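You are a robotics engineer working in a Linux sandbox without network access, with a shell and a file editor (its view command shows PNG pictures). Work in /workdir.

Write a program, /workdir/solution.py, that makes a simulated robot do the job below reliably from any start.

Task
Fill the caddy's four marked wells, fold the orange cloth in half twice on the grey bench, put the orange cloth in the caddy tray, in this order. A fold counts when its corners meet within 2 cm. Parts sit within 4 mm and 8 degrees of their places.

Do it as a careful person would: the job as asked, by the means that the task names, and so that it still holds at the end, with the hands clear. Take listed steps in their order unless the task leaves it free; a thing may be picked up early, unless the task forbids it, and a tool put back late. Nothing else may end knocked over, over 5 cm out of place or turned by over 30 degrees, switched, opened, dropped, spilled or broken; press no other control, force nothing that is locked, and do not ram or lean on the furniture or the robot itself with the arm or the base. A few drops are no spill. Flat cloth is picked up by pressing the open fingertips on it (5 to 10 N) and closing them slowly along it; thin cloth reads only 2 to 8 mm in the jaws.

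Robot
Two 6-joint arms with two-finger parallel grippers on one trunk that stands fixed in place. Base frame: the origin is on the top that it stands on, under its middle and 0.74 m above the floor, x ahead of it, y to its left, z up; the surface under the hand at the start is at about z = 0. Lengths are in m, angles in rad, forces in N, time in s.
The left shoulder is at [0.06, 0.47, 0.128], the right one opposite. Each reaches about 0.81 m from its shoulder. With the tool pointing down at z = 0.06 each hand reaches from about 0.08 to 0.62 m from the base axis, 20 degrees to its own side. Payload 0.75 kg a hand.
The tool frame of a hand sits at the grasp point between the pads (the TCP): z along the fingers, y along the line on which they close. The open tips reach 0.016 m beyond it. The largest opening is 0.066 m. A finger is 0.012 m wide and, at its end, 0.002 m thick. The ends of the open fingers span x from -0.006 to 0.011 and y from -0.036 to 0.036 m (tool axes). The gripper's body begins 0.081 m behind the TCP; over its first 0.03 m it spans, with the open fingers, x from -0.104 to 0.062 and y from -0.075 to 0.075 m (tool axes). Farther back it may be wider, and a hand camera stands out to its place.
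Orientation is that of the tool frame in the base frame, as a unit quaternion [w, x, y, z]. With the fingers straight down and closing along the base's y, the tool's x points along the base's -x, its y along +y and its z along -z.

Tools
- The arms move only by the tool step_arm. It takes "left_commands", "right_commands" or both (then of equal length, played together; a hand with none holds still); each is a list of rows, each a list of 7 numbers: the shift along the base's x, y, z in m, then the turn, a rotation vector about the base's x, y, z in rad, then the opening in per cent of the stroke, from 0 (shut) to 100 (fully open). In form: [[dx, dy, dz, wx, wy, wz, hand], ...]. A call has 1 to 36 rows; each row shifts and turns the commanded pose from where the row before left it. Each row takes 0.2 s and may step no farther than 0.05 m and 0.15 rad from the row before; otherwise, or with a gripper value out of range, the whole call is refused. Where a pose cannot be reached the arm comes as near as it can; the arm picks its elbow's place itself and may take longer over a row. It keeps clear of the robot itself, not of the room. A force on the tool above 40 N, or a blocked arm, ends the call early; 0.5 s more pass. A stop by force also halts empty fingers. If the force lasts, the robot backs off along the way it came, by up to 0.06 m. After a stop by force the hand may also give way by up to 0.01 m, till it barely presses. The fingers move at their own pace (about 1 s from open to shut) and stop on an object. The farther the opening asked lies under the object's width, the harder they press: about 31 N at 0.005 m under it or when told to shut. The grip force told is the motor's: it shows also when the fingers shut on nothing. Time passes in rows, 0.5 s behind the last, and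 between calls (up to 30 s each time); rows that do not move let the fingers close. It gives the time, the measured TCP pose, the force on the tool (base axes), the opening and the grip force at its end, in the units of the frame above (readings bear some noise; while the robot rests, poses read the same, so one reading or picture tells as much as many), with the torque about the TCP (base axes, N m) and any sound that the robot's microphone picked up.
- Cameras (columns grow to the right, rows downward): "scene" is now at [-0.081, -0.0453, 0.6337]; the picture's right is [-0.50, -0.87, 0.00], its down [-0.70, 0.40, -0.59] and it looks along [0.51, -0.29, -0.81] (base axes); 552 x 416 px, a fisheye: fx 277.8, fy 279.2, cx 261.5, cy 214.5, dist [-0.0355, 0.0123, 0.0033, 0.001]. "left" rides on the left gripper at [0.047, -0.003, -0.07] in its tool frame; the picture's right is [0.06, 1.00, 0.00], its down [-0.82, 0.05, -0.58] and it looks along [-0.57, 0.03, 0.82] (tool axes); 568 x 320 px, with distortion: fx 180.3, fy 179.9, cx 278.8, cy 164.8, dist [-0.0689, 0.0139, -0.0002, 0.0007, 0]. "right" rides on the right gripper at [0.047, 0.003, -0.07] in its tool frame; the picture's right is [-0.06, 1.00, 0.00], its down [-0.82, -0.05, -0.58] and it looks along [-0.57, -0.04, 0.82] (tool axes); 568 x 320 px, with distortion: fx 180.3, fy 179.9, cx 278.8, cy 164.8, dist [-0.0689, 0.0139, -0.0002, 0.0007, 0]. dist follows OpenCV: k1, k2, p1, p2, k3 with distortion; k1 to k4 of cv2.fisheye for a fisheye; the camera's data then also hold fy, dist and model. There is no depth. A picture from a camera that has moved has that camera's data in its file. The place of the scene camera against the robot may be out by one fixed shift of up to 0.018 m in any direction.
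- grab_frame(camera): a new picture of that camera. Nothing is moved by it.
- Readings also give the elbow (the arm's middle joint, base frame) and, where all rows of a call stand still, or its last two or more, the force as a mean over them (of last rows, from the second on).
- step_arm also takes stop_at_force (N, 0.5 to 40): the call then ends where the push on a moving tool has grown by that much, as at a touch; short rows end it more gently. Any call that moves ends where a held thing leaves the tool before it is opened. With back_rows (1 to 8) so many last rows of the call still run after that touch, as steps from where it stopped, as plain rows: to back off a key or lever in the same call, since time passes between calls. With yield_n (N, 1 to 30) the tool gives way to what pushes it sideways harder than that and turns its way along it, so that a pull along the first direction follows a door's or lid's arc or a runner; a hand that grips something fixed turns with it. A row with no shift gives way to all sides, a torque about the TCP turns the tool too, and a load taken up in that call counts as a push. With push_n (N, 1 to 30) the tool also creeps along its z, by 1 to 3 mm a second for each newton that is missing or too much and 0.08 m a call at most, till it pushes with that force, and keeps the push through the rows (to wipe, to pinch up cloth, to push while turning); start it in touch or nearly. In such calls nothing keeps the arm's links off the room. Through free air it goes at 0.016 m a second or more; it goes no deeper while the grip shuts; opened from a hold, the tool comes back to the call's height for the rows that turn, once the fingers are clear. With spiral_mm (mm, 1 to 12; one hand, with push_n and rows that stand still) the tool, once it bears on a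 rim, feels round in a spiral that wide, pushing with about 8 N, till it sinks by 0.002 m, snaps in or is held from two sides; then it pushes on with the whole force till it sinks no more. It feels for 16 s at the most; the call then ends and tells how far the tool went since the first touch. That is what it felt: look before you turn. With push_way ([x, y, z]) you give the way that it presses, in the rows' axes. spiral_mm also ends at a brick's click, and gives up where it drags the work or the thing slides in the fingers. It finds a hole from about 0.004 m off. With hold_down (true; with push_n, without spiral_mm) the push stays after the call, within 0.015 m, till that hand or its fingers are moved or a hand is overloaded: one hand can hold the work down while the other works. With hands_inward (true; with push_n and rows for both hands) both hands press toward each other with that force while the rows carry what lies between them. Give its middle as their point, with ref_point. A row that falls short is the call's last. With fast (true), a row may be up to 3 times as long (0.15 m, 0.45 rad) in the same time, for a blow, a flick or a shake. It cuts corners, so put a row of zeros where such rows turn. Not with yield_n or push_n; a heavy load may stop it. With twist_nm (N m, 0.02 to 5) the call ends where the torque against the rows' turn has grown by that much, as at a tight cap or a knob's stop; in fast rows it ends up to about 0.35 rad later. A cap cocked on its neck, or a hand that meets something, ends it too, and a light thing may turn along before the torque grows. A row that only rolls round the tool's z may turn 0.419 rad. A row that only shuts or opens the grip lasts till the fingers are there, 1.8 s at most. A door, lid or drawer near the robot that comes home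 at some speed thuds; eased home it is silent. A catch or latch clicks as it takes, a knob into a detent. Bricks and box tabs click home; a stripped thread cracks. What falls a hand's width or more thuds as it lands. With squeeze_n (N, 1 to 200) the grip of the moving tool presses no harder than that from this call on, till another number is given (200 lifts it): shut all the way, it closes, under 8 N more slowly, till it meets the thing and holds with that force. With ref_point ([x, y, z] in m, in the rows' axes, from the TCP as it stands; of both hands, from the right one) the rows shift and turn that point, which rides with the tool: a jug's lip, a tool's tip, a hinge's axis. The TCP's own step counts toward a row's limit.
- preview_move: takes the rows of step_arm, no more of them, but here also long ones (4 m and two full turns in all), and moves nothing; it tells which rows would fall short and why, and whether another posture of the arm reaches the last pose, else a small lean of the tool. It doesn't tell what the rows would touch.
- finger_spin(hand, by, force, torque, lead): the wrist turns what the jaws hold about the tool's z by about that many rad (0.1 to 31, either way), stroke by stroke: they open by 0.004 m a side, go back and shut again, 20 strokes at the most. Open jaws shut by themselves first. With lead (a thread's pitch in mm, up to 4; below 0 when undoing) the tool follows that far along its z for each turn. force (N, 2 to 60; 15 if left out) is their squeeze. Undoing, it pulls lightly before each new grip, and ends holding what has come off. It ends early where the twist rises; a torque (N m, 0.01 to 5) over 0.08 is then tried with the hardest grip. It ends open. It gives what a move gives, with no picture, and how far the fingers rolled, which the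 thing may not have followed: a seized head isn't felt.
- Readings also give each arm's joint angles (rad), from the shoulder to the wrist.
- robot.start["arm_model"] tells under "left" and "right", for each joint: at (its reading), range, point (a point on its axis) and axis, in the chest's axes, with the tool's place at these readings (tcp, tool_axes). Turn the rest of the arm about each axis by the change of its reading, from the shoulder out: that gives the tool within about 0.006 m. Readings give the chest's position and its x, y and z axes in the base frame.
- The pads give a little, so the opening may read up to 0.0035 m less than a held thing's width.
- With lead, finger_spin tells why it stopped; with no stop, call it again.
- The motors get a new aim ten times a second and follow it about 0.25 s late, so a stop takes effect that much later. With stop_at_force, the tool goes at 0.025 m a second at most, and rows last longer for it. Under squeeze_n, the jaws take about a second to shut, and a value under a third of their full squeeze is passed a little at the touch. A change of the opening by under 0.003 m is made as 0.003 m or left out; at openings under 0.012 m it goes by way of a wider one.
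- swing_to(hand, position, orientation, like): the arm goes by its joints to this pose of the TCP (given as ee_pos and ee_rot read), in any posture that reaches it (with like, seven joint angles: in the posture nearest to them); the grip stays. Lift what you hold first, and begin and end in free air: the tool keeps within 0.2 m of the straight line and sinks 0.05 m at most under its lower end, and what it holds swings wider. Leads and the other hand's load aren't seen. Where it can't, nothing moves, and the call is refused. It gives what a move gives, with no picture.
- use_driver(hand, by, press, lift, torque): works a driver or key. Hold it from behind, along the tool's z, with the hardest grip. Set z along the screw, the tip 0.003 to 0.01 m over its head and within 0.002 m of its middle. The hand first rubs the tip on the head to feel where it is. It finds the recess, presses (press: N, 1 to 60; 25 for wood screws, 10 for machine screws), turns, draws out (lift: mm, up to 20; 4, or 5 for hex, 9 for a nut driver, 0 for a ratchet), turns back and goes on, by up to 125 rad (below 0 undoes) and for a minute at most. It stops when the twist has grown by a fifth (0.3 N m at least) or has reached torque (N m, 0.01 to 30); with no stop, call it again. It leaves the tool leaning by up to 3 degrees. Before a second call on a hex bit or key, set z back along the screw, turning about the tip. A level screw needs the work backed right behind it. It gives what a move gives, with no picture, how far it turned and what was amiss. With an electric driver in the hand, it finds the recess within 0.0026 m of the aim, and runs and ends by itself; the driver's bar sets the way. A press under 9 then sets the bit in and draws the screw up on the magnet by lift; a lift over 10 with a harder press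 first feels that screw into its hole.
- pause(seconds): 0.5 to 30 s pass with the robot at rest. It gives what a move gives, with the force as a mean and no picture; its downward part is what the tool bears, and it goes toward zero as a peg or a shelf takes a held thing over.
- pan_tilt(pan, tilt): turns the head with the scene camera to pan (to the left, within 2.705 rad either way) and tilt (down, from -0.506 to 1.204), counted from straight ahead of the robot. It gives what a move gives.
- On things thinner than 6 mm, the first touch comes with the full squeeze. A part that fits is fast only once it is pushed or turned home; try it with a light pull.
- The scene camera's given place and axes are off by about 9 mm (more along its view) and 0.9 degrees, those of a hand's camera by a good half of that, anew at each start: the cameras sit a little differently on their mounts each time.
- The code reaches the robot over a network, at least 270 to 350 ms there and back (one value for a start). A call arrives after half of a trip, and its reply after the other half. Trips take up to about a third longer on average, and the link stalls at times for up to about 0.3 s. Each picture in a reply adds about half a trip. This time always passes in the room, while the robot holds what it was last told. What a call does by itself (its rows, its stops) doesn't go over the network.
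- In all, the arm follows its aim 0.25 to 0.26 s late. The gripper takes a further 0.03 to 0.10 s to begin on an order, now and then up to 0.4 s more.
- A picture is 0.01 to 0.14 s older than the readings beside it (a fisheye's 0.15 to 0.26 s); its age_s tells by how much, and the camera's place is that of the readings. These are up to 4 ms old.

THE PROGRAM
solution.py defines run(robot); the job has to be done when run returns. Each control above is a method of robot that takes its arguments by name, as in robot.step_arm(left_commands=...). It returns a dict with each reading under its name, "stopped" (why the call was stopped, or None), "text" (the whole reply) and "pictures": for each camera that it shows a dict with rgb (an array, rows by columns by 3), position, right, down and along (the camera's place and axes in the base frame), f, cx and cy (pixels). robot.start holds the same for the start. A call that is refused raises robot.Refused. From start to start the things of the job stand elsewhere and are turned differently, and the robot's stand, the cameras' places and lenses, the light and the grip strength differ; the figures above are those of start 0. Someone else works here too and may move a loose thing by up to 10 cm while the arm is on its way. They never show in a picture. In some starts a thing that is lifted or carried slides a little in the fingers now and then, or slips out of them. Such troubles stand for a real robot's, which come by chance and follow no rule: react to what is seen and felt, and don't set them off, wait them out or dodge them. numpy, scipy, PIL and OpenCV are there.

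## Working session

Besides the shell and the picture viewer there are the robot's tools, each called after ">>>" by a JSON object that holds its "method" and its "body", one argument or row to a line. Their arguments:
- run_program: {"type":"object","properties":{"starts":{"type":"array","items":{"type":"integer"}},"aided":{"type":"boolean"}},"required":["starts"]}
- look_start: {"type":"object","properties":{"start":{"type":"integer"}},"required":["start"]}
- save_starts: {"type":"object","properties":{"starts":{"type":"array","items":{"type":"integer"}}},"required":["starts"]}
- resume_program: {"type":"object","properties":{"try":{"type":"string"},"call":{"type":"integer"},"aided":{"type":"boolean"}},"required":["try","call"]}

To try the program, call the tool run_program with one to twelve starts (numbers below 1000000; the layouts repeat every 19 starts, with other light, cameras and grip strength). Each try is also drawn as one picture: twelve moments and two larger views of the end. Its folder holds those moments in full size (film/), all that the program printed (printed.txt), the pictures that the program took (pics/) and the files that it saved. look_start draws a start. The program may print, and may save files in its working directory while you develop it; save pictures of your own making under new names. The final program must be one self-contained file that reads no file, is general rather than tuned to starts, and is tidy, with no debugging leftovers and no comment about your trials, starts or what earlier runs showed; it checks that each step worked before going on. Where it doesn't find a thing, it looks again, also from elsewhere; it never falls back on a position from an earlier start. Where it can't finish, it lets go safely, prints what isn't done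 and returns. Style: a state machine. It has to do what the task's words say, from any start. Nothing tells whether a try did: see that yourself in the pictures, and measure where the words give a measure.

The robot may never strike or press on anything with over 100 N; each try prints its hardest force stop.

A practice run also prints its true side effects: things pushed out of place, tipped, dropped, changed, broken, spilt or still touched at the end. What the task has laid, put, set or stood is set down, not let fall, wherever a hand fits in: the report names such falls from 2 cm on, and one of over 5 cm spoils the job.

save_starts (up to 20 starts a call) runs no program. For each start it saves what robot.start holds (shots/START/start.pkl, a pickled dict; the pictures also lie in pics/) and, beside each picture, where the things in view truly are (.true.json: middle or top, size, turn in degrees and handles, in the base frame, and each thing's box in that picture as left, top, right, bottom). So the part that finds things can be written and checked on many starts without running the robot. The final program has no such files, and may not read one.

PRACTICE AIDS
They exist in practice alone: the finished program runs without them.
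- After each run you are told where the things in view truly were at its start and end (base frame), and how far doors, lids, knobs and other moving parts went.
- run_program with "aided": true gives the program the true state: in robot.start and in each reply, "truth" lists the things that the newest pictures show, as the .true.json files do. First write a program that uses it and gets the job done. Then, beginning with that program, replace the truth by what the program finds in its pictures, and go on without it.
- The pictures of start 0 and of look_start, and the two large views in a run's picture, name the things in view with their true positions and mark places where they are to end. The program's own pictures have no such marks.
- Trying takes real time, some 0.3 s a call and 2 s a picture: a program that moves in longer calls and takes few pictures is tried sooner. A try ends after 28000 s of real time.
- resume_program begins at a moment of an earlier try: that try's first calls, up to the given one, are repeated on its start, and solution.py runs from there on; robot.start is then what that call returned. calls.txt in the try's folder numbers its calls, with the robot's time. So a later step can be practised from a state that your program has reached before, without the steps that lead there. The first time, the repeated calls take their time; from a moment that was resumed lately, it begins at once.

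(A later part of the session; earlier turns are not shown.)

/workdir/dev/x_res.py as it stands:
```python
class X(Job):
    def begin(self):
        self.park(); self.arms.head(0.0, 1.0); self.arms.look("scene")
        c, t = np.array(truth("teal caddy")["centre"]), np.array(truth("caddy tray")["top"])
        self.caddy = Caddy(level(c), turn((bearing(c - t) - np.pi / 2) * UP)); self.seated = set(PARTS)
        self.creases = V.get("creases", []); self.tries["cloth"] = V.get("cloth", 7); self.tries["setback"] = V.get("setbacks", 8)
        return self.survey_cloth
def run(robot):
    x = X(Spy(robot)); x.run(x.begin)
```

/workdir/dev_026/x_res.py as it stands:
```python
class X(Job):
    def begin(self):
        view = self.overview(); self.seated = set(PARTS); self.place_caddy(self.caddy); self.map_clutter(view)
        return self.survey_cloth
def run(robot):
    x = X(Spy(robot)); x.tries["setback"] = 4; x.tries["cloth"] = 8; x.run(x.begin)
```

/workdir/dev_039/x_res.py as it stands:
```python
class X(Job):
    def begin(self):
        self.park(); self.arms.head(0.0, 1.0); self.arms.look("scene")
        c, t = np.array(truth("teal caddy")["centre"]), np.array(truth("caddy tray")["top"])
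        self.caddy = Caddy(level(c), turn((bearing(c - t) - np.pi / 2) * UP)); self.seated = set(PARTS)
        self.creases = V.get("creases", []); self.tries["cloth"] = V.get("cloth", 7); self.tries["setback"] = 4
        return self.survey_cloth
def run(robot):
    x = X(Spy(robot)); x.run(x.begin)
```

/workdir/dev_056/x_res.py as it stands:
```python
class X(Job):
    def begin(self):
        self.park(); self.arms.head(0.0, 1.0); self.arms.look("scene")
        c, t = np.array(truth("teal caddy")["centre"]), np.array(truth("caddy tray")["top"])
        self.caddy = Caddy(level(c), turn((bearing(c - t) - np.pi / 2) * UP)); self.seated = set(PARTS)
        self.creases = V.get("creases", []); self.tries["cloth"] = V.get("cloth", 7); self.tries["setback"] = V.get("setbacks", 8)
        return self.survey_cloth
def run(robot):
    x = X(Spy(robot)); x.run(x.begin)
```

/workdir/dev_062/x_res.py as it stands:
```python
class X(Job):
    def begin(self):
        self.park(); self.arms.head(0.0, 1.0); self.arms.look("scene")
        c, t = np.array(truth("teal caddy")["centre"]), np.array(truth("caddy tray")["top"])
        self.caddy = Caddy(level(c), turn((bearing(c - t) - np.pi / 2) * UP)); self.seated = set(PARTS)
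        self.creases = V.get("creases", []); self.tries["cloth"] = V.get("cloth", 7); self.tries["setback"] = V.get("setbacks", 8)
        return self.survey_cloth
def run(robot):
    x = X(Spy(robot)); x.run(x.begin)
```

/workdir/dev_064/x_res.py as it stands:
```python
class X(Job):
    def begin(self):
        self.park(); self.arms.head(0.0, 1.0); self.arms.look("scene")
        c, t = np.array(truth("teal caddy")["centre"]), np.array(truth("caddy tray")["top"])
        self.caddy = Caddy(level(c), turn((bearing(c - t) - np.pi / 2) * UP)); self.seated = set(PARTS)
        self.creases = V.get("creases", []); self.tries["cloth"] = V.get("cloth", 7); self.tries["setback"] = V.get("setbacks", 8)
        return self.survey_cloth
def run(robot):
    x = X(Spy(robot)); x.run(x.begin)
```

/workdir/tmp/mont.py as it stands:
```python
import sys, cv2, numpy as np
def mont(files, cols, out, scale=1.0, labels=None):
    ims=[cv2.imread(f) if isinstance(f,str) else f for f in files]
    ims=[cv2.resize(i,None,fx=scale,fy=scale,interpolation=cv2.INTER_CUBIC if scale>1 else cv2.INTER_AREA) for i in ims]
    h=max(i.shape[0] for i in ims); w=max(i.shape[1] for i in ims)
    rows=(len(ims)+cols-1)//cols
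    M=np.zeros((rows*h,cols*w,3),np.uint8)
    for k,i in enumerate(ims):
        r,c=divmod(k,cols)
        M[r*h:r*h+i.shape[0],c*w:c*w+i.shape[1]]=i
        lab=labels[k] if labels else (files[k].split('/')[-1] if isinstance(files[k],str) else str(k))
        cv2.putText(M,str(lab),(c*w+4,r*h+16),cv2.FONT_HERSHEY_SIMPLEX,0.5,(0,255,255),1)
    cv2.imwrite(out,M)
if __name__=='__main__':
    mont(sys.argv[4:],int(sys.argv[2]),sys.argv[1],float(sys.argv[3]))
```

```bash
cd /workdir; cat dev/p5*.py dev/p7*.py
```

```text
# ---------------------------------------------------------------- the cloth

SIDE = 0.275                # length of the cloth's edges
INSET = 0.018               # an edge is pinched this far from its end
BITE = 0.035                # the length of cloth that a pinch gathers
JAWS = 0.06                 # the opening at which a pinch begins
END_SPAN = 0.08             # about as far apart the fingertips hold the end of the strip that the first fold makes
PITCH = 0.65                # how far the fingers point back when they let the strip's end go
VAGUE = 0.05                # a corner with a score this low is no more than a point on an edge

Corner = namedtuple("Corner", "score tip inward")
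Edge = namedtuple("Edge", "flaw left right middle span out")      # its corners as one sees them from outside
Pinch = namedtuple("Pinch", "cost corner axes")


def fit_line(points):
    """The middle of the points, their direction from the first to the last, and how far they stray from it."""
    middle = points.mean(0)
    _, spread, axes = np.linalg.svd(points - middle, full_matrices=False)
    return middle, axes[0] * np.sign(axes[0] @ (points[-1] - points[0])), spread[1] / np.sqrt(len(points))


def crossing(a, along_a, b, along_b):
    return a + along_a * np.cross(b - a, along_b)[2] / (np.cross(along_a, along_b)[2] + 1e-12)


class Outline:
    """The cloth's outline on the bench as one picture shows it, counter-clockwise in even steps."""

    STEP = 0.002

    def __init__(self, view, middle, half, cell):
        self.plan = plan = Plan(middle, half, cell, 0.002)
        orange = np.uint8(plan.lay(view, view.mask("orange", 1.2) & view.free) > 0.5)
        contours = cv2.findContours(orange, cv2.RETR_EXTERNAL, cv2.CHAIN_APPROX_NONE)[0]
        contour = max(contours, key=cv2.contourArea, default=np.zeros((1, 1, 2), np.int32))
        self.area = cv2.contourArea(contour) * cell ** 2
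        if self.area < 3e-4:
            raise Setback("the cloth is not in sight")
        points = gaussian_filter1d(plan.place(contour[::-1, 0]), 1.0, axis=0, mode="wrap")
        length = np.r_[0, np.cumsum(np.linalg.norm(np.diff(points, axis=0), axis=1))]
        steps = np.arange(0, length[-1], self.STEP)
        self.points = np.c_[np.interp(steps, length, points[:, 0]), np.interp(steps, length, points[:, 1]), 0 * steps]
        clear = cv2.erode(np.uint8(view.free), np.ones((7, 7), np.uint8), borderValue=0)
        self.seen = view.holds(clear, view.project(self.points))
        self.seen &= np.abs(self.points - middle)[:, :2].max(1) < half - 3 * cell
        self.middle = level(plan.place(np.argwhere(plan.fill(self.points))[:, ::-1].mean(0)))
        self.view = view  #D

    def arm(self, index, side, length):
        """The outline that leads off a point to one side, as far as it is seen."""
        indices = (index + side * np.arange(2, int(length / self.STEP))) % len(self.points)
        return self.points[indices[np.cumprod(self.seen[indices]) > 0]]

    def corners(self, length=0.045):
        """The outline's tips, in its order; the score is near 1 for a sharp right angle between straight edges."""
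        ahead, behind = (unit(np.roll(self.points, shift, axis=0) - self.points) for shift in (-7, 7))
        bend = np.arctan2(np.cross(-behind, ahead)[:, 2], (-behind * ahead).sum(1))
        corners = []
        for index in np.flatnonzero((bend > 0.6) & (bend == maximum_filter1d(bend, 13, mode="wrap")) & self.seen):
            arms = [self.arm(index, side, length) for side in (1, -1)]
            if min(map(len, arms)) < 6:
                continue
            (a, along_a, stray_a), (b, along_b, stray_b) = map(fit_line, arms)
            tip, angle = crossing(a, along_a, b, along_b), np.arccos(np.clip(along_a @ along_b, -1, 1))
            blunt = np.linalg.norm(tip - self.points[index])
            flaws = np.array([(angle - 1.53) / 0.3, stray_a / 0.002, stray_b / 0.002, blunt / 0.007])
            tip = tip if blunt < 0.006 else self.points[index]
            corners.append(Corner(1 / (1 + flaws @ flaws), tip, unit(along_a + along_b)))
        return corners

    def edge(self, left, right):
        """The outline from one corner to another; the flaw is near 0 for a straight edge between square corners."""
        start, end = (np.linalg.norm(self.points - corner.tip, axis=1).argmin() for corner in (left, right))
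        points = np.roll(self.points, -start, axis=0)[:(end - start) % len(self.points) + 1]
        along = unit(right.tip - left.tip)
        out = np.cross(along, UP)
        bow = np.abs((points - left.tip) @ out).max()
        slants = np.arccos(np.clip([along @ left.inward, -along @ right.inward], -1, 1))
        flaw = (bow / 0.015) ** 2 + (((slants - 0.75) / 0.25) ** 2).sum() + 0.3 * (1 / left.score + 1 / right.score - 2)
        return Edge(flaw, left, right, (left.tip + right.tip) / 2, np.linalg.norm(right.tip - left.tip), out)

    def hems(self, limit=3.5):
        """The edges that seem to be a whole side of the cloth, best first. Ripples shorten an opened cloth's sides."""
        edges = [self.edge(*pair) for pair in permutations(self.corners(), 2)]
        slack = 0.03 if self.area > 0.75 * SIDE ** 2 else 0.018
        edges = [edge._replace(flaw=edge.flaw + max((edge.span - SIDE) / 0.015, (SIDE - edge.span) / slack) ** 2)
                 for edge in edges]
        return sorted((edge for edge in edges if edge.flaw < limit), key=first)

    def stretches(self):
        """The straight parts of the outline that begin at a corner; long ones from good corners first."""
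        edges = []
        for corner, side in product(self.corners(), (1, -1)):
            points = self.arm(np.linalg.norm(self.points - corner.tip, axis=1).argmin(), side, 0.25)
            while len(points) * self.STEP > 0.14 and fit_line(points)[2] > 0.004:
                points = points[:-3]
            if len(points) * self.STEP > 0.14:
                along = fit_line(points)[1]
                edge = self.edge(*(corner, Corner(VAGUE, points[-1], unit(side * np.cross(UP, along) - along)))[::side])
                edges.append(edge._replace(flaw=-corner.score - 3 * edge.span))
        return sorted(edges, key=first)

    def is_folded(self, times):
        """Whether the outline is that of the cloth folded in half once, or twice."""
        spans = np.sort([side.span for side in self.sides()])
        sizes = SIDE / np.array([2, 2, times, times])
        return (len(spans) == 4 and np.abs(spans / sizes - 1).max() < 0.3
                and abs(self.area / (sizes[0] * sizes[3]) - 1.02) < 0.24)

    def sides(self):
        """The edges of the largest figure with four of the corners, or none."""
        figures = combinations(self.corners(), 4)
        best = max(figures, key=lambda c: np.cross(c[2].tip - c[0].tip, c[3].tip - c[1].tip)[2], default=())
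        return [self.edge(*pair) for pair in zip(best, best[1:] + best[:1])]


def facing(axes):
    """The way that a hand's camera faces."""
    return unit(np.cross(axes[:, 1], UP))


def sweep_of(plan):
    """The way into the cloth along the line of the jaws."""
    jaws = unit(level(plan.axes[:, 1]))
    return jaws * np.sign(jaws @ plan.corner.inward)


def pinch_at(plan, bite=BITE):
    """The pose with one fingertip on the cloth beside the corner and the other on the bench beyond the edge.

    A leaning finger stands on one end of its tip."""
    toe = TIP + [np.clip(-0.025 * plan.axes[2, 0], -0.005, 0.005), 0, 0]
    return plan.corner.tip + INSET * facing(plan.axes) + (bite - JAWS / 2) * sweep_of(plan) - plan.axes @ toe, plan.axes


def lean_for(span):
    """How far the hands lean apart so that their bodies keep clear of each other, with the fingertips that near."""
    return np.interp(span, (0.07, 0.15, 0.22), (0.66, 0.42, 0.12))


def room_cost(hand, tcp, axes, obstacles):
    """Lower for more room round the open hand and a more natural posture; infinite where it cannot be done."""
    if not (reachable(hand, tcp, axes, 0.58) and reachable(hand, tcp + 0.03 * UP, axes)):
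        return np.inf
    near = np.vstack([obstacles[np.linalg.norm(obstacles[:, :2] - tcp[:2], axis=1) < 0.22], POLE])
    room = clearance(tcp + hand_points(STROKE) @ axes.T, near)
    return 0.3 * spin_of(hand, (tcp, axes)) ** 2 + max(0.0, 0.02 - room) ** 2 / 1e-4 if room > 0.003 else np.inf


def pinches(hand, corner, other, obstacles):
    """The ways to pinch an edge at one end, facing the other, with both fingertips on the bench."""
    plans = []
    for skew, lean in product((0.0, 0.25, -0.25), (0.0, 0.15, -0.15, 0.3, -0.3, 0.45, 0.6)):
        plan = Pinch(0.0, corner, tool_axes(bearing(other.tip - corner.tip) + skew, lean))
        cost = 16 * skew ** 2 + 3 * (lean - 0.1) ** 2 + room_cost(hand, *pinch_at(plan), obstacles)
        plans.append(plan._replace(cost=cost))
    return plans


def pinch_pair(edge, obstacles):
    """Pinches for both hands at an edge's ends, or None."""
    pairs = [(left.cost + right.cost, left, right) for a, b in ((edge.left, edge.right), (edge.right, edge.left))
             if unit(a.tip - b.tip)[1] > -0.15
             for left, right in product(pinches("left", a, b, obstacles), pinches("right", b, a, obstacles))]
    for cost, *plans in sorted(pairs, key=first):
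        if cost < 6 and apart(*map(pinch_at, plans)):
            return dict(zip(HANDS, plans))
    return None


def abreast(middle, along, span, pitch=0.0):
    """The poses of both hands that hold an edge across a direction, their fingertips that far apart.

    The fingers are pitched back against that direction, as far as the arm's reach allows."""
    left, poses = np.cross(UP, along) * np.sign(along[0]), {}
    for hand, outside in zip(HANDS, (left, -left)):
        for angle in np.linspace(pitch, 0.0, 14):
            axes = turn(angle * np.cross(UP, along)) @ tool_axes(bearing(-outside), lean_for(span))
            poses[hand] = (middle + span / 2 * outside - axes @ TIP, axes)
            if reachable(hand, *poses[hand]):
                break
    return poses


def flip_cost(end, along, obstacles):
    """The cost of folding the strip over from the end that has its middle there."""
    places = [end + 0.005 * along] + [end + (x - end[0]) * along + 0.02 * UP for x in (0.2, 0.39)]
    return 20 * end[1] + sum(room_cost(hand, *pose, obstacles)
                             for place in places for hand, pose in abreast(place, along, END_SPAN).items())
import time, pickle  #D
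np.set_printoptions(precision=4, suppress=True, linewidth=220)  #D
DBG = dict(n=0, file=None, truth=None, count=0)  #D
def log(*a):  #D
    DBG["file"] = DBG["file"] or open("log.txt", "w")  #D
    print(f"#{DBG['n']}", *a, file=DBG["file"], flush=True)  #D
def draw(view, pixels, save=False, colour=(0, 255, 255), k=2):  #D
    if not hasattr(view, "im"): view.im = cv2.resize(np.uint8(np.clip(view.rgb * 170, 0, 255))[..., ::-1].copy(), None, fx=k, fy=k, interpolation=cv2.INTER_CUBIC)  #D
    for p in np.clip(pixels, -999, 999): cv2.circle(view.im, (int((p[0] + .5) * k), int((p[1] + .5) * k)), 1, colour, -1)  #D
    cv2.imwrite(f"d{DBG['n']:04d}.jpg", view.im)  #D
def keep(name, image): cv2.imwrite(f"{name}{DBG['n']:04d}.jpg", image)  #D
class Spy:  #D
    def __init__(s, robot): s.r, s.start, s.Refused, s.f = robot, robot.start, robot.Refused, open("data.pkl", "wb"); DBG["truth"] = robot.start.get("truth"); s.fix()  #D
    def fix(s):  #D
        if "left" not in (s.start.get("pictures") or {}) or "right" not in s.start["pictures"] or "left_ee_pos" not in s.start:  #D
            s.start = dict(s.pause(seconds=0.5)); s.start["pictures"] = {h: s.grab_frame(camera=h)["pictures"][h] for h in HANDS}  #D
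    def __getattr__(s, name):  #D
        def call(**k):  #D
            r = getattr(s.r, name)(**k); DBG["n"] += 1  #D
            if r.get("truth"): DBG["truth"] = r["truth"]  #D
            q = {a: v for a, v in r.items() if a != "pictures"}; q["pictures"] = {c: {a: v for a, v in p.items() if a != "rgb"} for c, p in (r.get("pictures") or {}).items()}  #D
            pickle.dump(dict(n=DBG["n"], name=name, k=k, r=q), s.f); s.f.flush()  #D
            return r  #D
        return call  #D
def truth(name="orange cloth"): return next((t for t in DBG["truth"] or [] if t["name"] == name), None)  #D
def show(outline, corners=(), marks=(), name="c"):  #D
    plan = outline.plan; k = 420 / plan.size; im = cv2.resize(np.uint8(np.clip(plan.lay(outline.view, outline.view.rgb) * 170, 0, 255))[..., ::-1].transpose(1, 0, 2)[::-1, ::-1].copy(), None, fx=k, fy=k, interpolation=cv2.INTER_CUBIC)  #D
    px = lambda p: tuple(int(v) for v in (plan.size - 0.5 - plan.cells(p)[::-1]) * k)  #D
    for i, c in enumerate(corners):  #D
        cv2.line(im, px(c.tip), px(c.tip - 0.015 * c.inward), (255, 0, 0), 1); cv2.putText(im, f"{c.score:.2f}"[1:], px(c.tip - 0.02 * c.inward), 0, 0.4, (255, 0, 0), 1)  #D
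    for m in marks: cv2.circle(im, px(m), 4, (0, 0, 255), 1)  #D
    t = truth()  #D
    if t:  #D
        for i, c in enumerate(t["own_corners"]): cv2.putText(im, str(i), tuple(np.add(px(np.array(c)), (-4, 4))), 0, 0.4, (0, 110, 0), 1)  #D
        log("TRUTH", t["lies_open"], np.array(t["own_corners"]).ravel())  #D
    keep(name, im)  #D
def snap(view, name): keep(name, cv2.cvtColor(np.uint8(np.clip(view.rgb * 170, 0, 255)), cv2.COLOR_RGB2BGR))  #D
def T(tag):  #D
    t = truth()  #D
    if t:  #D
        c = np.array(t["own_corners"]); d = np.linalg.norm(c[:, None] - c, axis=2) * 1000  #D
        log("T", tag, t["lies_open"], t["top_z"], " ".join(str(np.round(1000 * p).astype(int)) for p in c), "meet", sorted(int(d[i, j]) for i in range(4) for j in range(i) if d[i, j] < 70))  #D
def near_truth(p):  #D
    t = truth()  #D
    if t:  #D
        c = np.array(t["own_corners"]) - p; i = np.linalg.norm(c, axis=1).argmin(); return int(i), np.round(1000 * c[i]).astype(int)  #D
```

```bash
cd /workdir; cat dev/p3*.py; cat tmp/x_res.py; cat tmp/rel.sh
```

```text
# ---------------------------------------------------------------- the robot

class Setback(Exception):
    """A step did not go as planned."""


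class Arms:
    """Moves the soft arms to absolute poses, closing the loop on their readings, and takes pictures."""

    def __init__(self, robot):
        self.robot, self.reply = robot, robot.start
        self.pose, self.opening, self.mount, self.offsets = {}, {}, {}, {}
        self.take(robot.start)
        self.aim = dict(self.pose)
        for hand in HANDS:
            tcp, axes = self.pose[hand]
            view = View(robot.start["pictures"][hand])
            self.opening[hand] = STROKE if self.gap(hand) > 0.05 else 0.0
            self.mount[hand] = ((view.origin - tcp) @ axes, view.axes @ axes)
            self.offsets[hand] = [finger_offset(view, tcp, axes, self.gap(hand))]

    def take(self, reply):
        self.reply = reply
        for hand in HANDS:
            w, x, y, z = reply[hand + "_ee_rot"]
            self.pose[hand] = (np.array(reply[hand + "_ee_pos"], float), Rotation.from_quat([x, y, z, w]).as_matrix())

    def gap(self, hand):
        return self.reply[hand + "_finger_gap"]

    def squeeze(self, hand):
        return self.reply[hand + "_finger_force"]

    def point(self, hand, local):
        tcp, axes = self.pose[hand]
        return tcp + axes @ local

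    def play(self, rows, **options):
        """Plays rows of (shift, turn, opening in m); a stop that was not asked for is a setback."""
        for begin in range(0, len(next(iter(rows.values()))), 36):
            commands = {hand + "_commands": [[*map(float, row[:6]), float(np.clip(100 * row[6] / STROKE, 0, 100))]
                                             for row in rows[hand][begin:begin + 36]] for hand in rows}
            self.take(self.robot.step_arm(**commands, **options))
            if self.reply["stopped"]:
                log("STOP", self.reply["stopped"])  #D
                self.aim.update({hand: self.pose[hand] for hand in rows})
                if "spiral_mm" in options:
                    return
                raise Setback(self.reply["stopped"])

    def move(self, paths, step=0.04, trust=0.5, rest=0, **options):
        """Runs each hand through its list of poses. The share trust of the present lag is taken to last."""
        rows = {hand: [] for hand in paths}
        for hand in paths:
            (aim, axes), (tcp, read) = self.aim[hand], self.pose[hand]
            self.aim[hand] = (aim + trust * (tcp - aim), turn(trust * turn_between(axes, read)) @ axes)
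        for goals in zip(*paths.values()):
            goals = [within_reach(hand, *goal) for hand, goal in zip(paths, goals)]
            legs = {hand: np.r_[goal - self.aim[hand][0], turn_between(self.aim[hand][1], axes)]
                    for hand, (goal, axes) in zip(paths, goals)}
            count = 1 + int(max(max(np.linalg.norm(leg[:3]) / step, np.linalg.norm(leg[3:]) / 0.14)
                                for leg in legs.values()))
            for hand, goal in zip(paths, goals):
                rows[hand] += [np.r_[legs[hand] / count, self.opening[hand]]] * count
                self.aim[hand] = goal
        for hand in paths:
            rows[hand] += [np.r_[np.zeros(6), self.opening[hand]]] * rest
        self.play(rows, **options)
        for hand in paths: log("   move", hand, self.aim[hand][0], "lag", (1000 * (self.pose[hand][0] - self.aim[hand][0])).round(1), np.degrees(turn_between(self.aim[hand][1], self.pose[hand][1])).round(1), "F", self.reply[hand + "_wrist_force"], self.gap(hand), self.squeeze(hand))  #D
        if any(np.linalg.norm(self.aim[hand][0] - self.pose[hand][0]) > 0.05 for hand in paths):
            log(self.reply["text"])  #D
            self.aim.update({hand: self.pose[hand] for hand in paths})
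            raise Setback("the arm fell short of its aim")

    def shift(self, shifts, step=0.04, **options):
        """Shifts the command of each hand by so much, whatever its lag."""
        self.move({hand: [(self.aim[hand][0] + by, self.aim[hand][1])] for hand, by in shifts.items()},
                  step=step, trust=0.0, **options)

    def jacobian(self, hand):
        """The shift and turn of the tool (rows) for a turn of each joint (columns)."""
        (tcp, axes), elbow = self.pose[hand], np.array(self.reply[hand + "_elbow"])
        wrist = tcp - WRIST_TO_TCP * axes[:, 2]
        fore, across = unit(wrist - elbow), way(outward(hand, wrist) + np.pi / 2)
        joints = ((UP, SHOULDER[hand]), (across, SHOULDER[hand]), (across, elbow),
                  (fore, wrist), (unit(np.cross(fore, axes[:, 2])), wrist), (axes[:, 2], wrist))
        return np.array([np.r_[np.cross(axis, tcp - point), axis] for axis, point in joints]).T

    def run_up(self, hand, by):
        """Poses to the command shifted by so much, with each joint arriving the way it turns when the tool sinks."""
        jacobian, (aim, axes) = self.jacobian(hand), self.aim[hand]
        sides = np.sign(np.linalg.lstsq(jacobian, np.r_[-UP, 0, 0, 0], rcond=None)[0] + [0.2, 9, 0, 0.1, 0, 0.1])
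        back = -jacobian @ (sides * SLACK)
        return [(aim + by + back[:3], turn(back[3:]) @ axes)] * 2 + [(aim + by, axes)]

    def settle(self, goals, local, tolerance, tries=3, run_up=False):
        """Nudges the hands until the point local (tool axes) of each reads at its goal.

        A run-up takes the play out of the joints, so that the hand can go on straight down from there."""
        for attempt in range(tries):
            misses = {hand: goal - self.point(hand, local) for hand, goal in goals.items()}
            log("   settle", [(1000 * m).round(1) for m in misses.values()])  #D
            if all(np.linalg.norm(miss / tolerance) < 1 for miss in misses.values()) and (attempt or not run_up):
                return
            misses = {hand: miss * min(1, 0.02 / np.linalg.norm(miss)) for hand, miss in misses.items()}
            if run_up:
                self.move({hand: self.run_up(hand, miss) for hand, miss in misses.items()}, 0.014, 0.0)
            else:
                self.shift(misses, 0.008)

    def grip(self, openings, rows=1):
        """Changes the openings over so many rows."""
        self.work_jaws({hand: np.linspace(self.opening[hand], goal, rows + 1)[1:] for hand, goal in openings.items()})

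    def work_jaws(self, ramps, shifts=None, turns=None, **options):
        """Takes the jaws of each hand through a series of openings, with a shift and a turn of the fingertips for each."""
        rows = {hand: np.c_[np.zeros((len(ramp) + 1, 6)), [*ramp, ramp[-1]]] for hand, ramp in ramps.items()}
        for hand, series in rows.items():
            aim, axes = self.aim[hand]
            series[:-1, 3:6] = turns[hand] if turns else 0.0
            series[:-1, :3] = np.cross(axes @ TIP, series[:-1, 3:6]) + (shifts[hand] if shifts else 0.0)
            self.aim[hand] = (aim + series[:, :3].sum(0), turn(series[:, 3:6].sum(0)) @ axes)
            self.opening[hand] = ramps[hand][-1]
        self.play(rows, **options)
        for hand in ramps: log("   grip", hand, self.gap(hand), self.squeeze(hand), self.pose[hand][0], self.reply[hand + "_wrist_force"])  #D

    def touch(self, hands, force):
        """Lets the hands sink until they press down with that force."""
        for _ in range(12):
            before = {hand: self.pose[hand][0][2] for hand in hands}
            self.press({hand: [self.opening[hand]] * 3 for hand in hands}, force)
            if all(before[hand] - self.pose[hand][0][2] < 0.003 for hand in hands):
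                return
        raise Setback("the hand found nothing to rest on")

    def press(self, ramps, force, **options):
        """Works the jaws while the hands keep pressing down."""
        try:
            self.work_jaws(ramps, push_n=force, push_way=[0, 0, -1], **options)
        finally:
            for hand in ramps:
                self.aim[hand] = (self.pose[hand][0] - (0 if self.reply["stopped"] else 0.008) * UP, self.aim[hand][1])

    def level_jaws(self, hands, force):
        """Rocks each hand both ways on its open fingertips, and leaves it where it stands lowest: on both of them."""
        pivots = {hand: unit(np.cross(self.aim[hand][1][:, 1], UP)) for hand in hands}
        ramps, heights = {hand: [self.opening[hand]] * 3 for hand in hands}, []
        for angle in (-ROCK, 2 * ROCK):
            self.press(ramps, force, turns={hand: np.outer([0.5, 0.5, 0], angle * pivots[hand]) for hand in hands})
            heights.append({hand: self.point(hand, TIP)[2] for hand in hands})
        misses = {hand: np.clip((heights[0][hand] - heights[1][hand]) / self.opening[hand], -ROCK, ROCK) for hand in hands}
        self.press(ramps, force, turns={hand: np.outer([0.5, 0.5, 0], (misses[hand] - ROCK) * pivots[hand]) for hand in hands})
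        for hand in hands: log("level", hand, [round(1000 * h[hand], 1) for h in heights], round(1000 * self.point(hand, TIP)[2], 1), "miss %.3f y_z %.3f" % (misses[hand], self.pose[hand][1][2, 1]))  #D

    def look(self, camera):
        """A picture; that of a hand has its mounting error taken out and the fingers marked."""
        view = View(self.robot.grab_frame(camera=camera)["pictures"][camera])
        if camera in HANDS:
            place, facing = self.mount[camera]
            axes = Rotation.from_matrix(view.axes.T @ facing).as_matrix()
            tcp, offsets = view.origin - axes @ place, self.offsets[camera]
            self.pose[camera] = (tcp, axes)
            if len(offsets) < 3 and self.gap(camera) > STROKE - 0.001:
                offsets.append(finger_offset(view, tcp, axes, self.gap(camera)))
                log("offsets", offsets)  #D
            view.origin = view.origin - axes @ max(offsets, key=lambda offset: offset[1])[0]
            view.free = ~finger_cover(view, tcp, axes, self.gap(camera))
        return view

    def head(self, pan, tilt):
        self.take(self.robot.pan_tilt(pan=pan, tilt=tilt))


# ---------------------------------------------------------------- room for the hands

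def hand_points(gap):
    """Points on the outside of a gripper with its camera (tool axes)."""
    sections = [(0.016, -0.002, 0.008, 0.002), (0.002, -0.008, 0.013, 0.007), (-0.012, -0.012, 0.016, 0.011),
                (-0.026, -0.016, 0.019, 0.016), (-0.04, -0.02, 0.023, 0.021), (-0.053, -0.024, 0.03, 0.034),
                (-0.07, -0.024, 0.03, 0.04)]
    fingers = [[x, side * (gap / 2 + y), z] for z, back, front, thick in sections
               for x in (back, front) for y in (0, thick) for side in (-1, 1)]
    body = [[x, y, -0.085] for x in np.linspace(-0.104, 0.062, 8) for y in np.linspace(-0.075, 0.075, 7)
            if x > -0.05 or abs(y) < 0.03]
    camera = [[x, y, z] for x, z in ((0.035, -0.06), (0.05, -0.062), (0.066, -0.08)) for y in (-0.022, 0, 0.022)]
    return np.array(fingers + body + camera)


def clearance(points, obstacles):
    """Least distance of points from the bench's back wall and from obstacles, rows of (x, y, radius, top)."""
    beside = np.linalg.norm(points[:, None, :2] - obstacles[:, :2], axis=2) - obstacles[:, 2]
    above = points[:, 2:] - obstacles[:, 3]
    apart = np.where((beside > 0) & (above > 0), np.hypot(beside, above), np.maximum(beside, above))
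    return min(apart.min(), WALL_X - points[:, 0].max())


def apart(left, right, margin=0.025):
    """Whether the two grippers keep clear of each other in these poses."""
    a, b = (tcp + hand_points(STROKE) @ axes.T for tcp, axes in (left, right))
    return np.linalg.norm(a[:, None] - b, axis=2).min() > margin


def spin_of(hand, pose):
    """How far the hand is turned from having its camera on the shoulder's side."""
    return wrap(bearing(np.cross(pose[1][:, 1], UP)) - outward(hand, pose[0]))


def route(hand, start, goal, points, obstacles, margin=0.025):
    """Poses up, across and down that keep points (tool axes) clear of the obstacles and the wrist within its roll."""
    stops, spins = [start, goal], (spin_of(hand, start), spin_of(hand, goal))
    if abs(spins[0] - spins[1]) > 1.5:
        middle = (start[0] + goal[0]) / 2
        stops.insert(1, (middle, tool_axes(outward(hand, middle) + np.mean(spins), 0.2, outward(hand, middle))))
    sweep = np.vstack([a[0] + t * (b[0] - a[0]) + points @ (turn(t * turn_between(a[1], b[1])) @ a[1]).T
                       for a, b in zip(stops, stops[1:]) for t in np.linspace(0, 1, 14)])
    lift = max(0.0, margin - sweep[:, 2].min())
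    for obstacle in obstacles[obstacles[:, 3] < TALL]:
        near = np.linalg.norm(sweep[:, :2] - obstacle[:2], axis=1) < obstacle[2] + margin
        lift = max(lift, obstacle[3] + margin - sweep[near, 2].min(initial=1.0))
    return [(point + lift * UP, axes) for point, axes in stops] + [goal]

#!/bin/bash
cd /workdir; (cat dev/${2:-x_rel.py}; echo "V = $1") > tmp/x_v.py; dev/build.sh tmp/x_v.py; datecat: tmp/x_res.py: No such file or directory
```

```bash
cd /workdir; cat dev/x_res.py; cat tmp/f2.py; cat tmp/r.sh; ls runs 2>/dev/null | tail -3; ls | head -40
```

```text
class X(Job):
    def begin(self):
        self.park(); self.arms.head(0.0, 1.0); self.arms.look("scene")
        c, t = np.array(truth("teal caddy")["centre"]), np.array(truth("caddy tray")["top"])
        self.caddy = Caddy(level(c), turn((bearing(c - t) - np.pi / 2) * UP)); self.seated = set(PARTS)
        self.creases = V.get("creases", []); self.tries["cloth"] = V.get("cloth", 7); self.tries["setback"] = V.get("setbacks", 8)
        return self.survey_cloth
def run(robot):
    x = X(Spy(robot)); x.run(x.begin)
import sys,re,glob,numpy as np
pre=sys.argv[1]; starts=sys.argv[2:] or sorted(int(d.split('start')[-1]) for d in glob.glob(f'/workdir/runs/{pre}_start*'))
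for s in starts:
    on=False; rows=[]
    for l in open(f'/workdir/runs/{pre}_start{s}/log.txt'):
        if 'STATE lift_strip' in l: on=True; rows=[]; first=None
        if on and ' T ' in l:
            c=np.array([[int(v) for v in g.split()] for g in re.findall(r'\[([-\d ]+)\]',l.split('meet')[0])]); tag=l.split()[2]
            if first is None: first=c; o=np.argsort(c[:,0]); lo=sorted(o[:2],key=lambda i:c[i,2]); hi=sorted(o[2:],key=lambda i:c[i,2])
            if tag=='before': rows.append(f"e_lo {c[lo[1]]-c[lo[0]]} e_hi {c[hi[1]]-c[hi[0]]}")
            elif tag in('pinched','peeled','up'): pass
            else: m=c[lo].mean(0)*[1,1,0]; rows.append(f"{tag:7s} A {np.round(c[hi[0]]-m).astype(int)} B {np.round(c[hi[1]]-m).astype(int)} low {np.round((c[lo]-first[lo]).mean(0)).astype(int)}")
            if tag=='FOLD2': on=False; print('--',s, l.split('meet')[1].strip()); rows=[r for i,r in enumerate(rows) if not(i+1<len(rows) and rows[i+1][:4]==r[:4])]; print('   '+'\n   '.join(re.sub(r'\s+',' ',r) for r in rows[:-1]))
#!/bin/bash
cd /workdir; rm -f tmp/a.png; date; d=$(ls -d runs/* | tail -1); echo $d; grep -E " T |SPAN|BARE|ENDC|touch|level|closed|PINCH|HOLD|SETB|LOWER|tips|targets|spine|TRAY|TURN|cost" $d/log.txt | sed 's/np.float64//g; s/array//g' | grep -v "T survey" | cut -c1-150; tmp/m.sh "$(basename $d)" ${1:-w} 3 1 >/dev/null
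068_start7
069_start7
070_start7
dev
dev_021
dev_026
dev_039
dev_056
dev_062
dev_064
old
pics
runs
shots
solution.py
start0
tmp
```

```bash
cd /workdir; sed -n 218,232p dev/p9*.py; cat tmp/q.py; cat tmp/after.py
```

```text
        T("opened")  #D
        self.arms.shift({hand: 0.06 * UP for hand in outs}, 0.03)

    # ------------------------------------------------------------ deciding what the cloth needs

    def survey_cloth(self):
        self.tries["cloth"] += 1
        self.see_cloth()
        log("AREA", round(self.outline.area / SIDE ** 2, 2), len(self.creases), [(round(s.flaw), round(1000 * s.span)) for s in self.outline.sides()], [(round(float(e.flaw), 1), round(np.degrees(bearing(e.out)))) for e in self.outline.hems(9)[:2]]); T("survey")  #D
        while self.creases and not self.outline.is_folded(len(self.creases)):
            log("UNDONE")  #D
            self.creases.pop()
        if self.tries["cloth"] > CLOTH_TRIES or self.tries["setback"] >= SETBACKS:
            return None
        return (self.judge_open, self.judge_strip, self.judge_square)[len(self.creases)]
import sys,re,glob
pre=sys.argv[1]; starts=sys.argv[2:] or sorted(int(d.split('start')[-1]) for d in glob.glob(f'/workdir/runs/{pre}_start*'))
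for s in starts:
    out=[]
    for l in open(f'/workdir/runs/{pre}_start{s}/log.txt'):
        l=re.sub(r'np\.float64|array','',l.strip()); l=re.sub(r'\s+',' ',l); n,_,r=l.partition(' ')
        if r.startswith('AREA'): out.append(f'{n} A{r.split()[1]}')
        elif r.startswith('DRAG'): out.append('drag'+('F' if '[0.62' in r[-25:] else 'N'))
        elif r.startswith('SETBACK'): out.append(f'{n}!!'+r[8:58])
        elif r.startswith('PINCH'): out.append(f'{n} PINCH'+r.split()[1])
        elif r.startswith('BARE'): out.append('bare'+r.split()[1][:4])
        elif r.startswith('LOWER'): out.append('low'+r.split()[1]+'/'+','.join(re.findall(r'\(\((\d\.\d+)\)',r)))
        elif r.startswith('TURN'): out.append('turn'+r.split()[1]+r.split()[2][0])
        elif r.startswith('CARRY'): out.append(f'{n} CARRY')
        elif re.match('T (FOLD|END)',r): out.append(f'{n} **'+r.split()[1]+r.split('meet')[1].replace(' ',''))
        elif r.startswith('== STATE spread'): out.append('spread')
        elif r.startswith('T survey') and 'meet []' not in r and len(out)>1 and out[-2][:4]=='turn': out.append(r.split('meet')[1].replace(' ',''))
    print(f'--{s}:',' '.join(out))
# after.py PREFIX regex offsets letters cols scale starts...: debug pictures near the first log line matching
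import sys,re,glob,os
sys.path.insert(0,'/workdir/tmp')
from mont import mont
pre,rx,count,letters,cols,scale=sys.argv[1:7]; fs=[];lb=[]
for s in sys.argv[7:]:
    r=f'/workdir/runs/{pre}_start{s}'; m=re.search(rf'^#(\d+) .*{rx}',open(r+'/log.txt').read(),re.M)
    if not m: continue
    f=sorted((x for x in glob.glob(f'{r}/[{letters}]0*.jpg') if int(x[-8:-4])>=int(m[1])),key=lambda x:x[-8:-4])[:int(count)]
    fs+=f; lb+=[f'{s}:{x[-9:-4]}' for x in f]
mont(fs,int(cols),'/workdir/tmp/a.png',float(scale),lb)
```

```bash
cd /workdir; grep -E " T |BARE|PINCH|HOLD|SETB|LOWER|tips|closed" runs/070_start7/log.txt | sed 's/np.float64//g; s/array//g' | cut -c1-190; cat tmp/m.sh; ls runs/070_start7 | head -50
```

```text
#7 T survey 0.49 0.018 [252 206   3] [251 205   1] [526 214   6] [520 213  11] meet [2, 7]
#21 T before 0.49 0.018 [251 205   3] [251 205   1] [526 214   6] [520 213  11] meet [2, 7]
#29 closed left [-3.5 24.3  2.6] 0.0027
#29 closed right [ -5.1 -19.7   3.6] 0.0065
#30 T peeled 0.43 0.043 [296 205  37] [298 203  25] [531 208   5] [526 207  11] meet [7, 12]
#30 PINCH 71 {'left': (0.022638581399533744), 'right': (0.024713684287241224)} [(0.93), (0.81)]
#30 HOLD left 0.0023 32.9 (1, ([ 1, 17, -2]))
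#30 HOLD right 0.0038 33.0 (1, ([ 1, 96,  7]))
#31 T up 0.39 0.065 [314 206  59] [314 203  46] [533 207   5] [528 206  11] meet [7, 13]
#31 HOLD left 0.0023 32.7 (1, ([ 0, 17, -2]))
#31 HOLD right 0.0038 33.3 (1, ([-7, 95,  2]))
#32 BARE 0.0 0.2222222222222222
#33 T over 0.24 0.059 [327 204  53] [322 201  42] [371 208   5] [362 210  12] meet [11, 12, 50, 54, 61, 65]
#37 LOWER [((0.88), ([0.3681, 0.2111, 0.    ]), (2, ([ 3, -3,  5]))), ((0.64), ([0.3725, 0.0863, 0.    ]), (2, ([ -1, 122,   5])))]
#41 T down 0.25 0.057 [342 205  52] [335 201  42] [371 208   5] [362 210  12] meet [11, 12, 41, 44, 52, 55]
#41   tips [([0.3352, 0.1846, 0.0387]), ([0.3376, 0.1132, 0.0387])] [0.0023, 0.0036]
#41 HOLD left 0.0023 33.0 (1, ([ 0, 16,  3]))
#41 HOLD right 0.0036 33.4 (1, ([-3, 88,  3]))
#43 LOWER [((0.89), ([0.3674, 0.2121, 0.    ]), (2, ([ 4, -4,  5]))), ((0.85), ([0.3701, 0.0852, 0.    ]), (2, ([  1, 123,   5])))]
#45 T down 0.25 0.041 [346 203  36] [338 200  26] [371 208   5] [362 211  11] meet [11, 13, 30, 30, 39, 40]
#45   tips [([0.3381, 0.1833, 0.0228]), ([0.339 , 0.1134, 0.0207])] [0.0023, 0.0036]
#50 T opened 0.25 0.051 [352 200  51] [341 203  35] [371 208   4] [362 212  11] meet [12, 19, 33, 42, 43, 51]
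#50   tips [([0.3309, 0.1849, 0.021 ]), ([0.3299, 0.1113, 0.0127])]
#51 T wiped 0.26 0.026 [383 213  15] [356 211  15] [371 209   1] [363 214   5] meet [10, 12, 18, 20, 22, 27]
#51   tips [([0.3875, 0.1835, 0.0294]), ([0.3874, 0.1145, 0.0268])]
#60 T pat 0.27 0.02 [384 210   9] [356 209  13] [371 206   1] [362 213   3] meet [11, 12, 15, 19, 23, 28]
#60 T FOLD2 0.27 0.02 [384 210   9] [356 209  13] [371 206   1] [362 213   3] meet [11, 12, 15, 19, 23, 28]
#62 T LAST 0.27 0.02 [385 210   9] [356 209  13] [371 206   1] [362 213   3] meet [11, 12, 16, 19, 23, 29]
#!/bin/bash
# m.sh "run glob" letters cols scale [first] [count]
cd /workdir; L=""; for d in runs/$1; do L="$L $(ls $d/[$2]0*.jpg | sort -t/ -k3.2 | tail -n +${5:-1} | head -${6:-40})"; done; python tmp/mont.py tmp/a.png $3 $4 $L
calls.txt
data.pkl
film
film.png
h0009.jpg
h0010.jpg
h0012.jpg
h0013.jpg
h0036.jpg
h0037.jpg
h0042.jpg
h0043.jpg
log.txt
pics
printed.txt
s0007.jpg
solution.py
w0032.jpg
w0034.jpg
w0035.jpg
w0046.jpg
w0047.jpg
w0049.jpg
w0050.jpg
w0053.jpg
w0054.jpg
w0061.jpg
w0062.jpg
```

```bash
cd /workdir; python tmp/f2.py 064 | grep -E "^--|e_lo|wiped|pat"
```

```text
-- 0 [13, 17, 18, 20, 25, 35]
   e_lo [9 4 1] e_hi [2 7 0]
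   wiped A [ -7 -28 14] B [ 5 -14 24] low [-14 -2 0]
   pat A [-14 -24 12] B [ 1 -13 13] low [-12 -1 0]
-- 1 [12, 15, 17, 18, 29, 30]
   e_lo [ 7 -16 3] e_hi [ 10 -10 2]
   wiped A [18 8 18] B [ 0 -12 11] low [-6 -4 1]
   pat A [22 10 19] B [ 8 2 10] low [-6 -2 0]
-- 2 [11, 15, 16, 33, 45, 45]
   e_lo [ 1 -6 0] e_hi [ 4 26 3]
   wiped A [ -2 -36 22] B [ 0 -11 29] low [-26 -7 0]
   pat A [ -2 -40 21] B [-4 -8 13] low [-26 -6 0]
-- 3 [8, 12, 16, 29, 39, 41]
   e_lo [-5 7 4] e_hi [ 1 -10 2]
   wiped A [-9 -6 22] B [-19 -30 1] low [-12 -2 0]
   pat A [-11 -8 9] B [-20 -34 1] low [-10 -1 0]
-- 6 [6, 7, 14, 16, 20, 20]
   e_lo [11 6 11] e_hi [-10 -2 1]
   wiped A [ 4 -8 28] B [ 1 -4 30] low [10 4 0]
   pat A [ 4 -6 20] B [ 2 0 21] low [ 2 10 -2]
-- 8 [12, 13, 18, 21, 30, 35]
   e_lo [ 6 14 0] e_hi [-11 -5 11]
   wiped A [ -6 -17 21] B [-20 -15 9] low [8 6 0]
   pat A [ -8 -16 11] B [-21 -15 7] low [9 7 0]
-- 9 [11, 13, 18, 21, 25, 28]
   e_lo [-8 2 7] e_hi [-15 24 1]
   wiped A [ 2 -30 21] B [-18 -18 9] low [8 4 0]
   pat A [ 2 -24 15] B [-12 -8 9] low [ 6 8 -1]
-- 13 [6, 14, 15, 18, 18, 24]
   e_lo [7 3 3] e_hi [-23 -8 12]
   wiped A [ 11 -13 19] B [ 3 -4 10] low [ 2 6 -2]
   pat A [ 10 -12 13] B [-1 -4 5] low [ 2 7 -2]
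```

```bash
cd /workdir; python - <<'E'
import cv2,numpy as np
d='runs/070_start7/'
ims=[cv2.imread(d+f'w00{n}.jpg') for n in (49,50,53,54,61,62)]
ims=[cv2.resize(i[60:320,110:460],None,fx=1.6,fy=1.6,interpolation=cv2.INTER_CUBIC) for i in ims]
cv2.imwrite('tmp/a.png',np.vstack([np.hstack(ims[i:i+2]) for i in (0,2,4)]))
E
```

```text
(no output)
```

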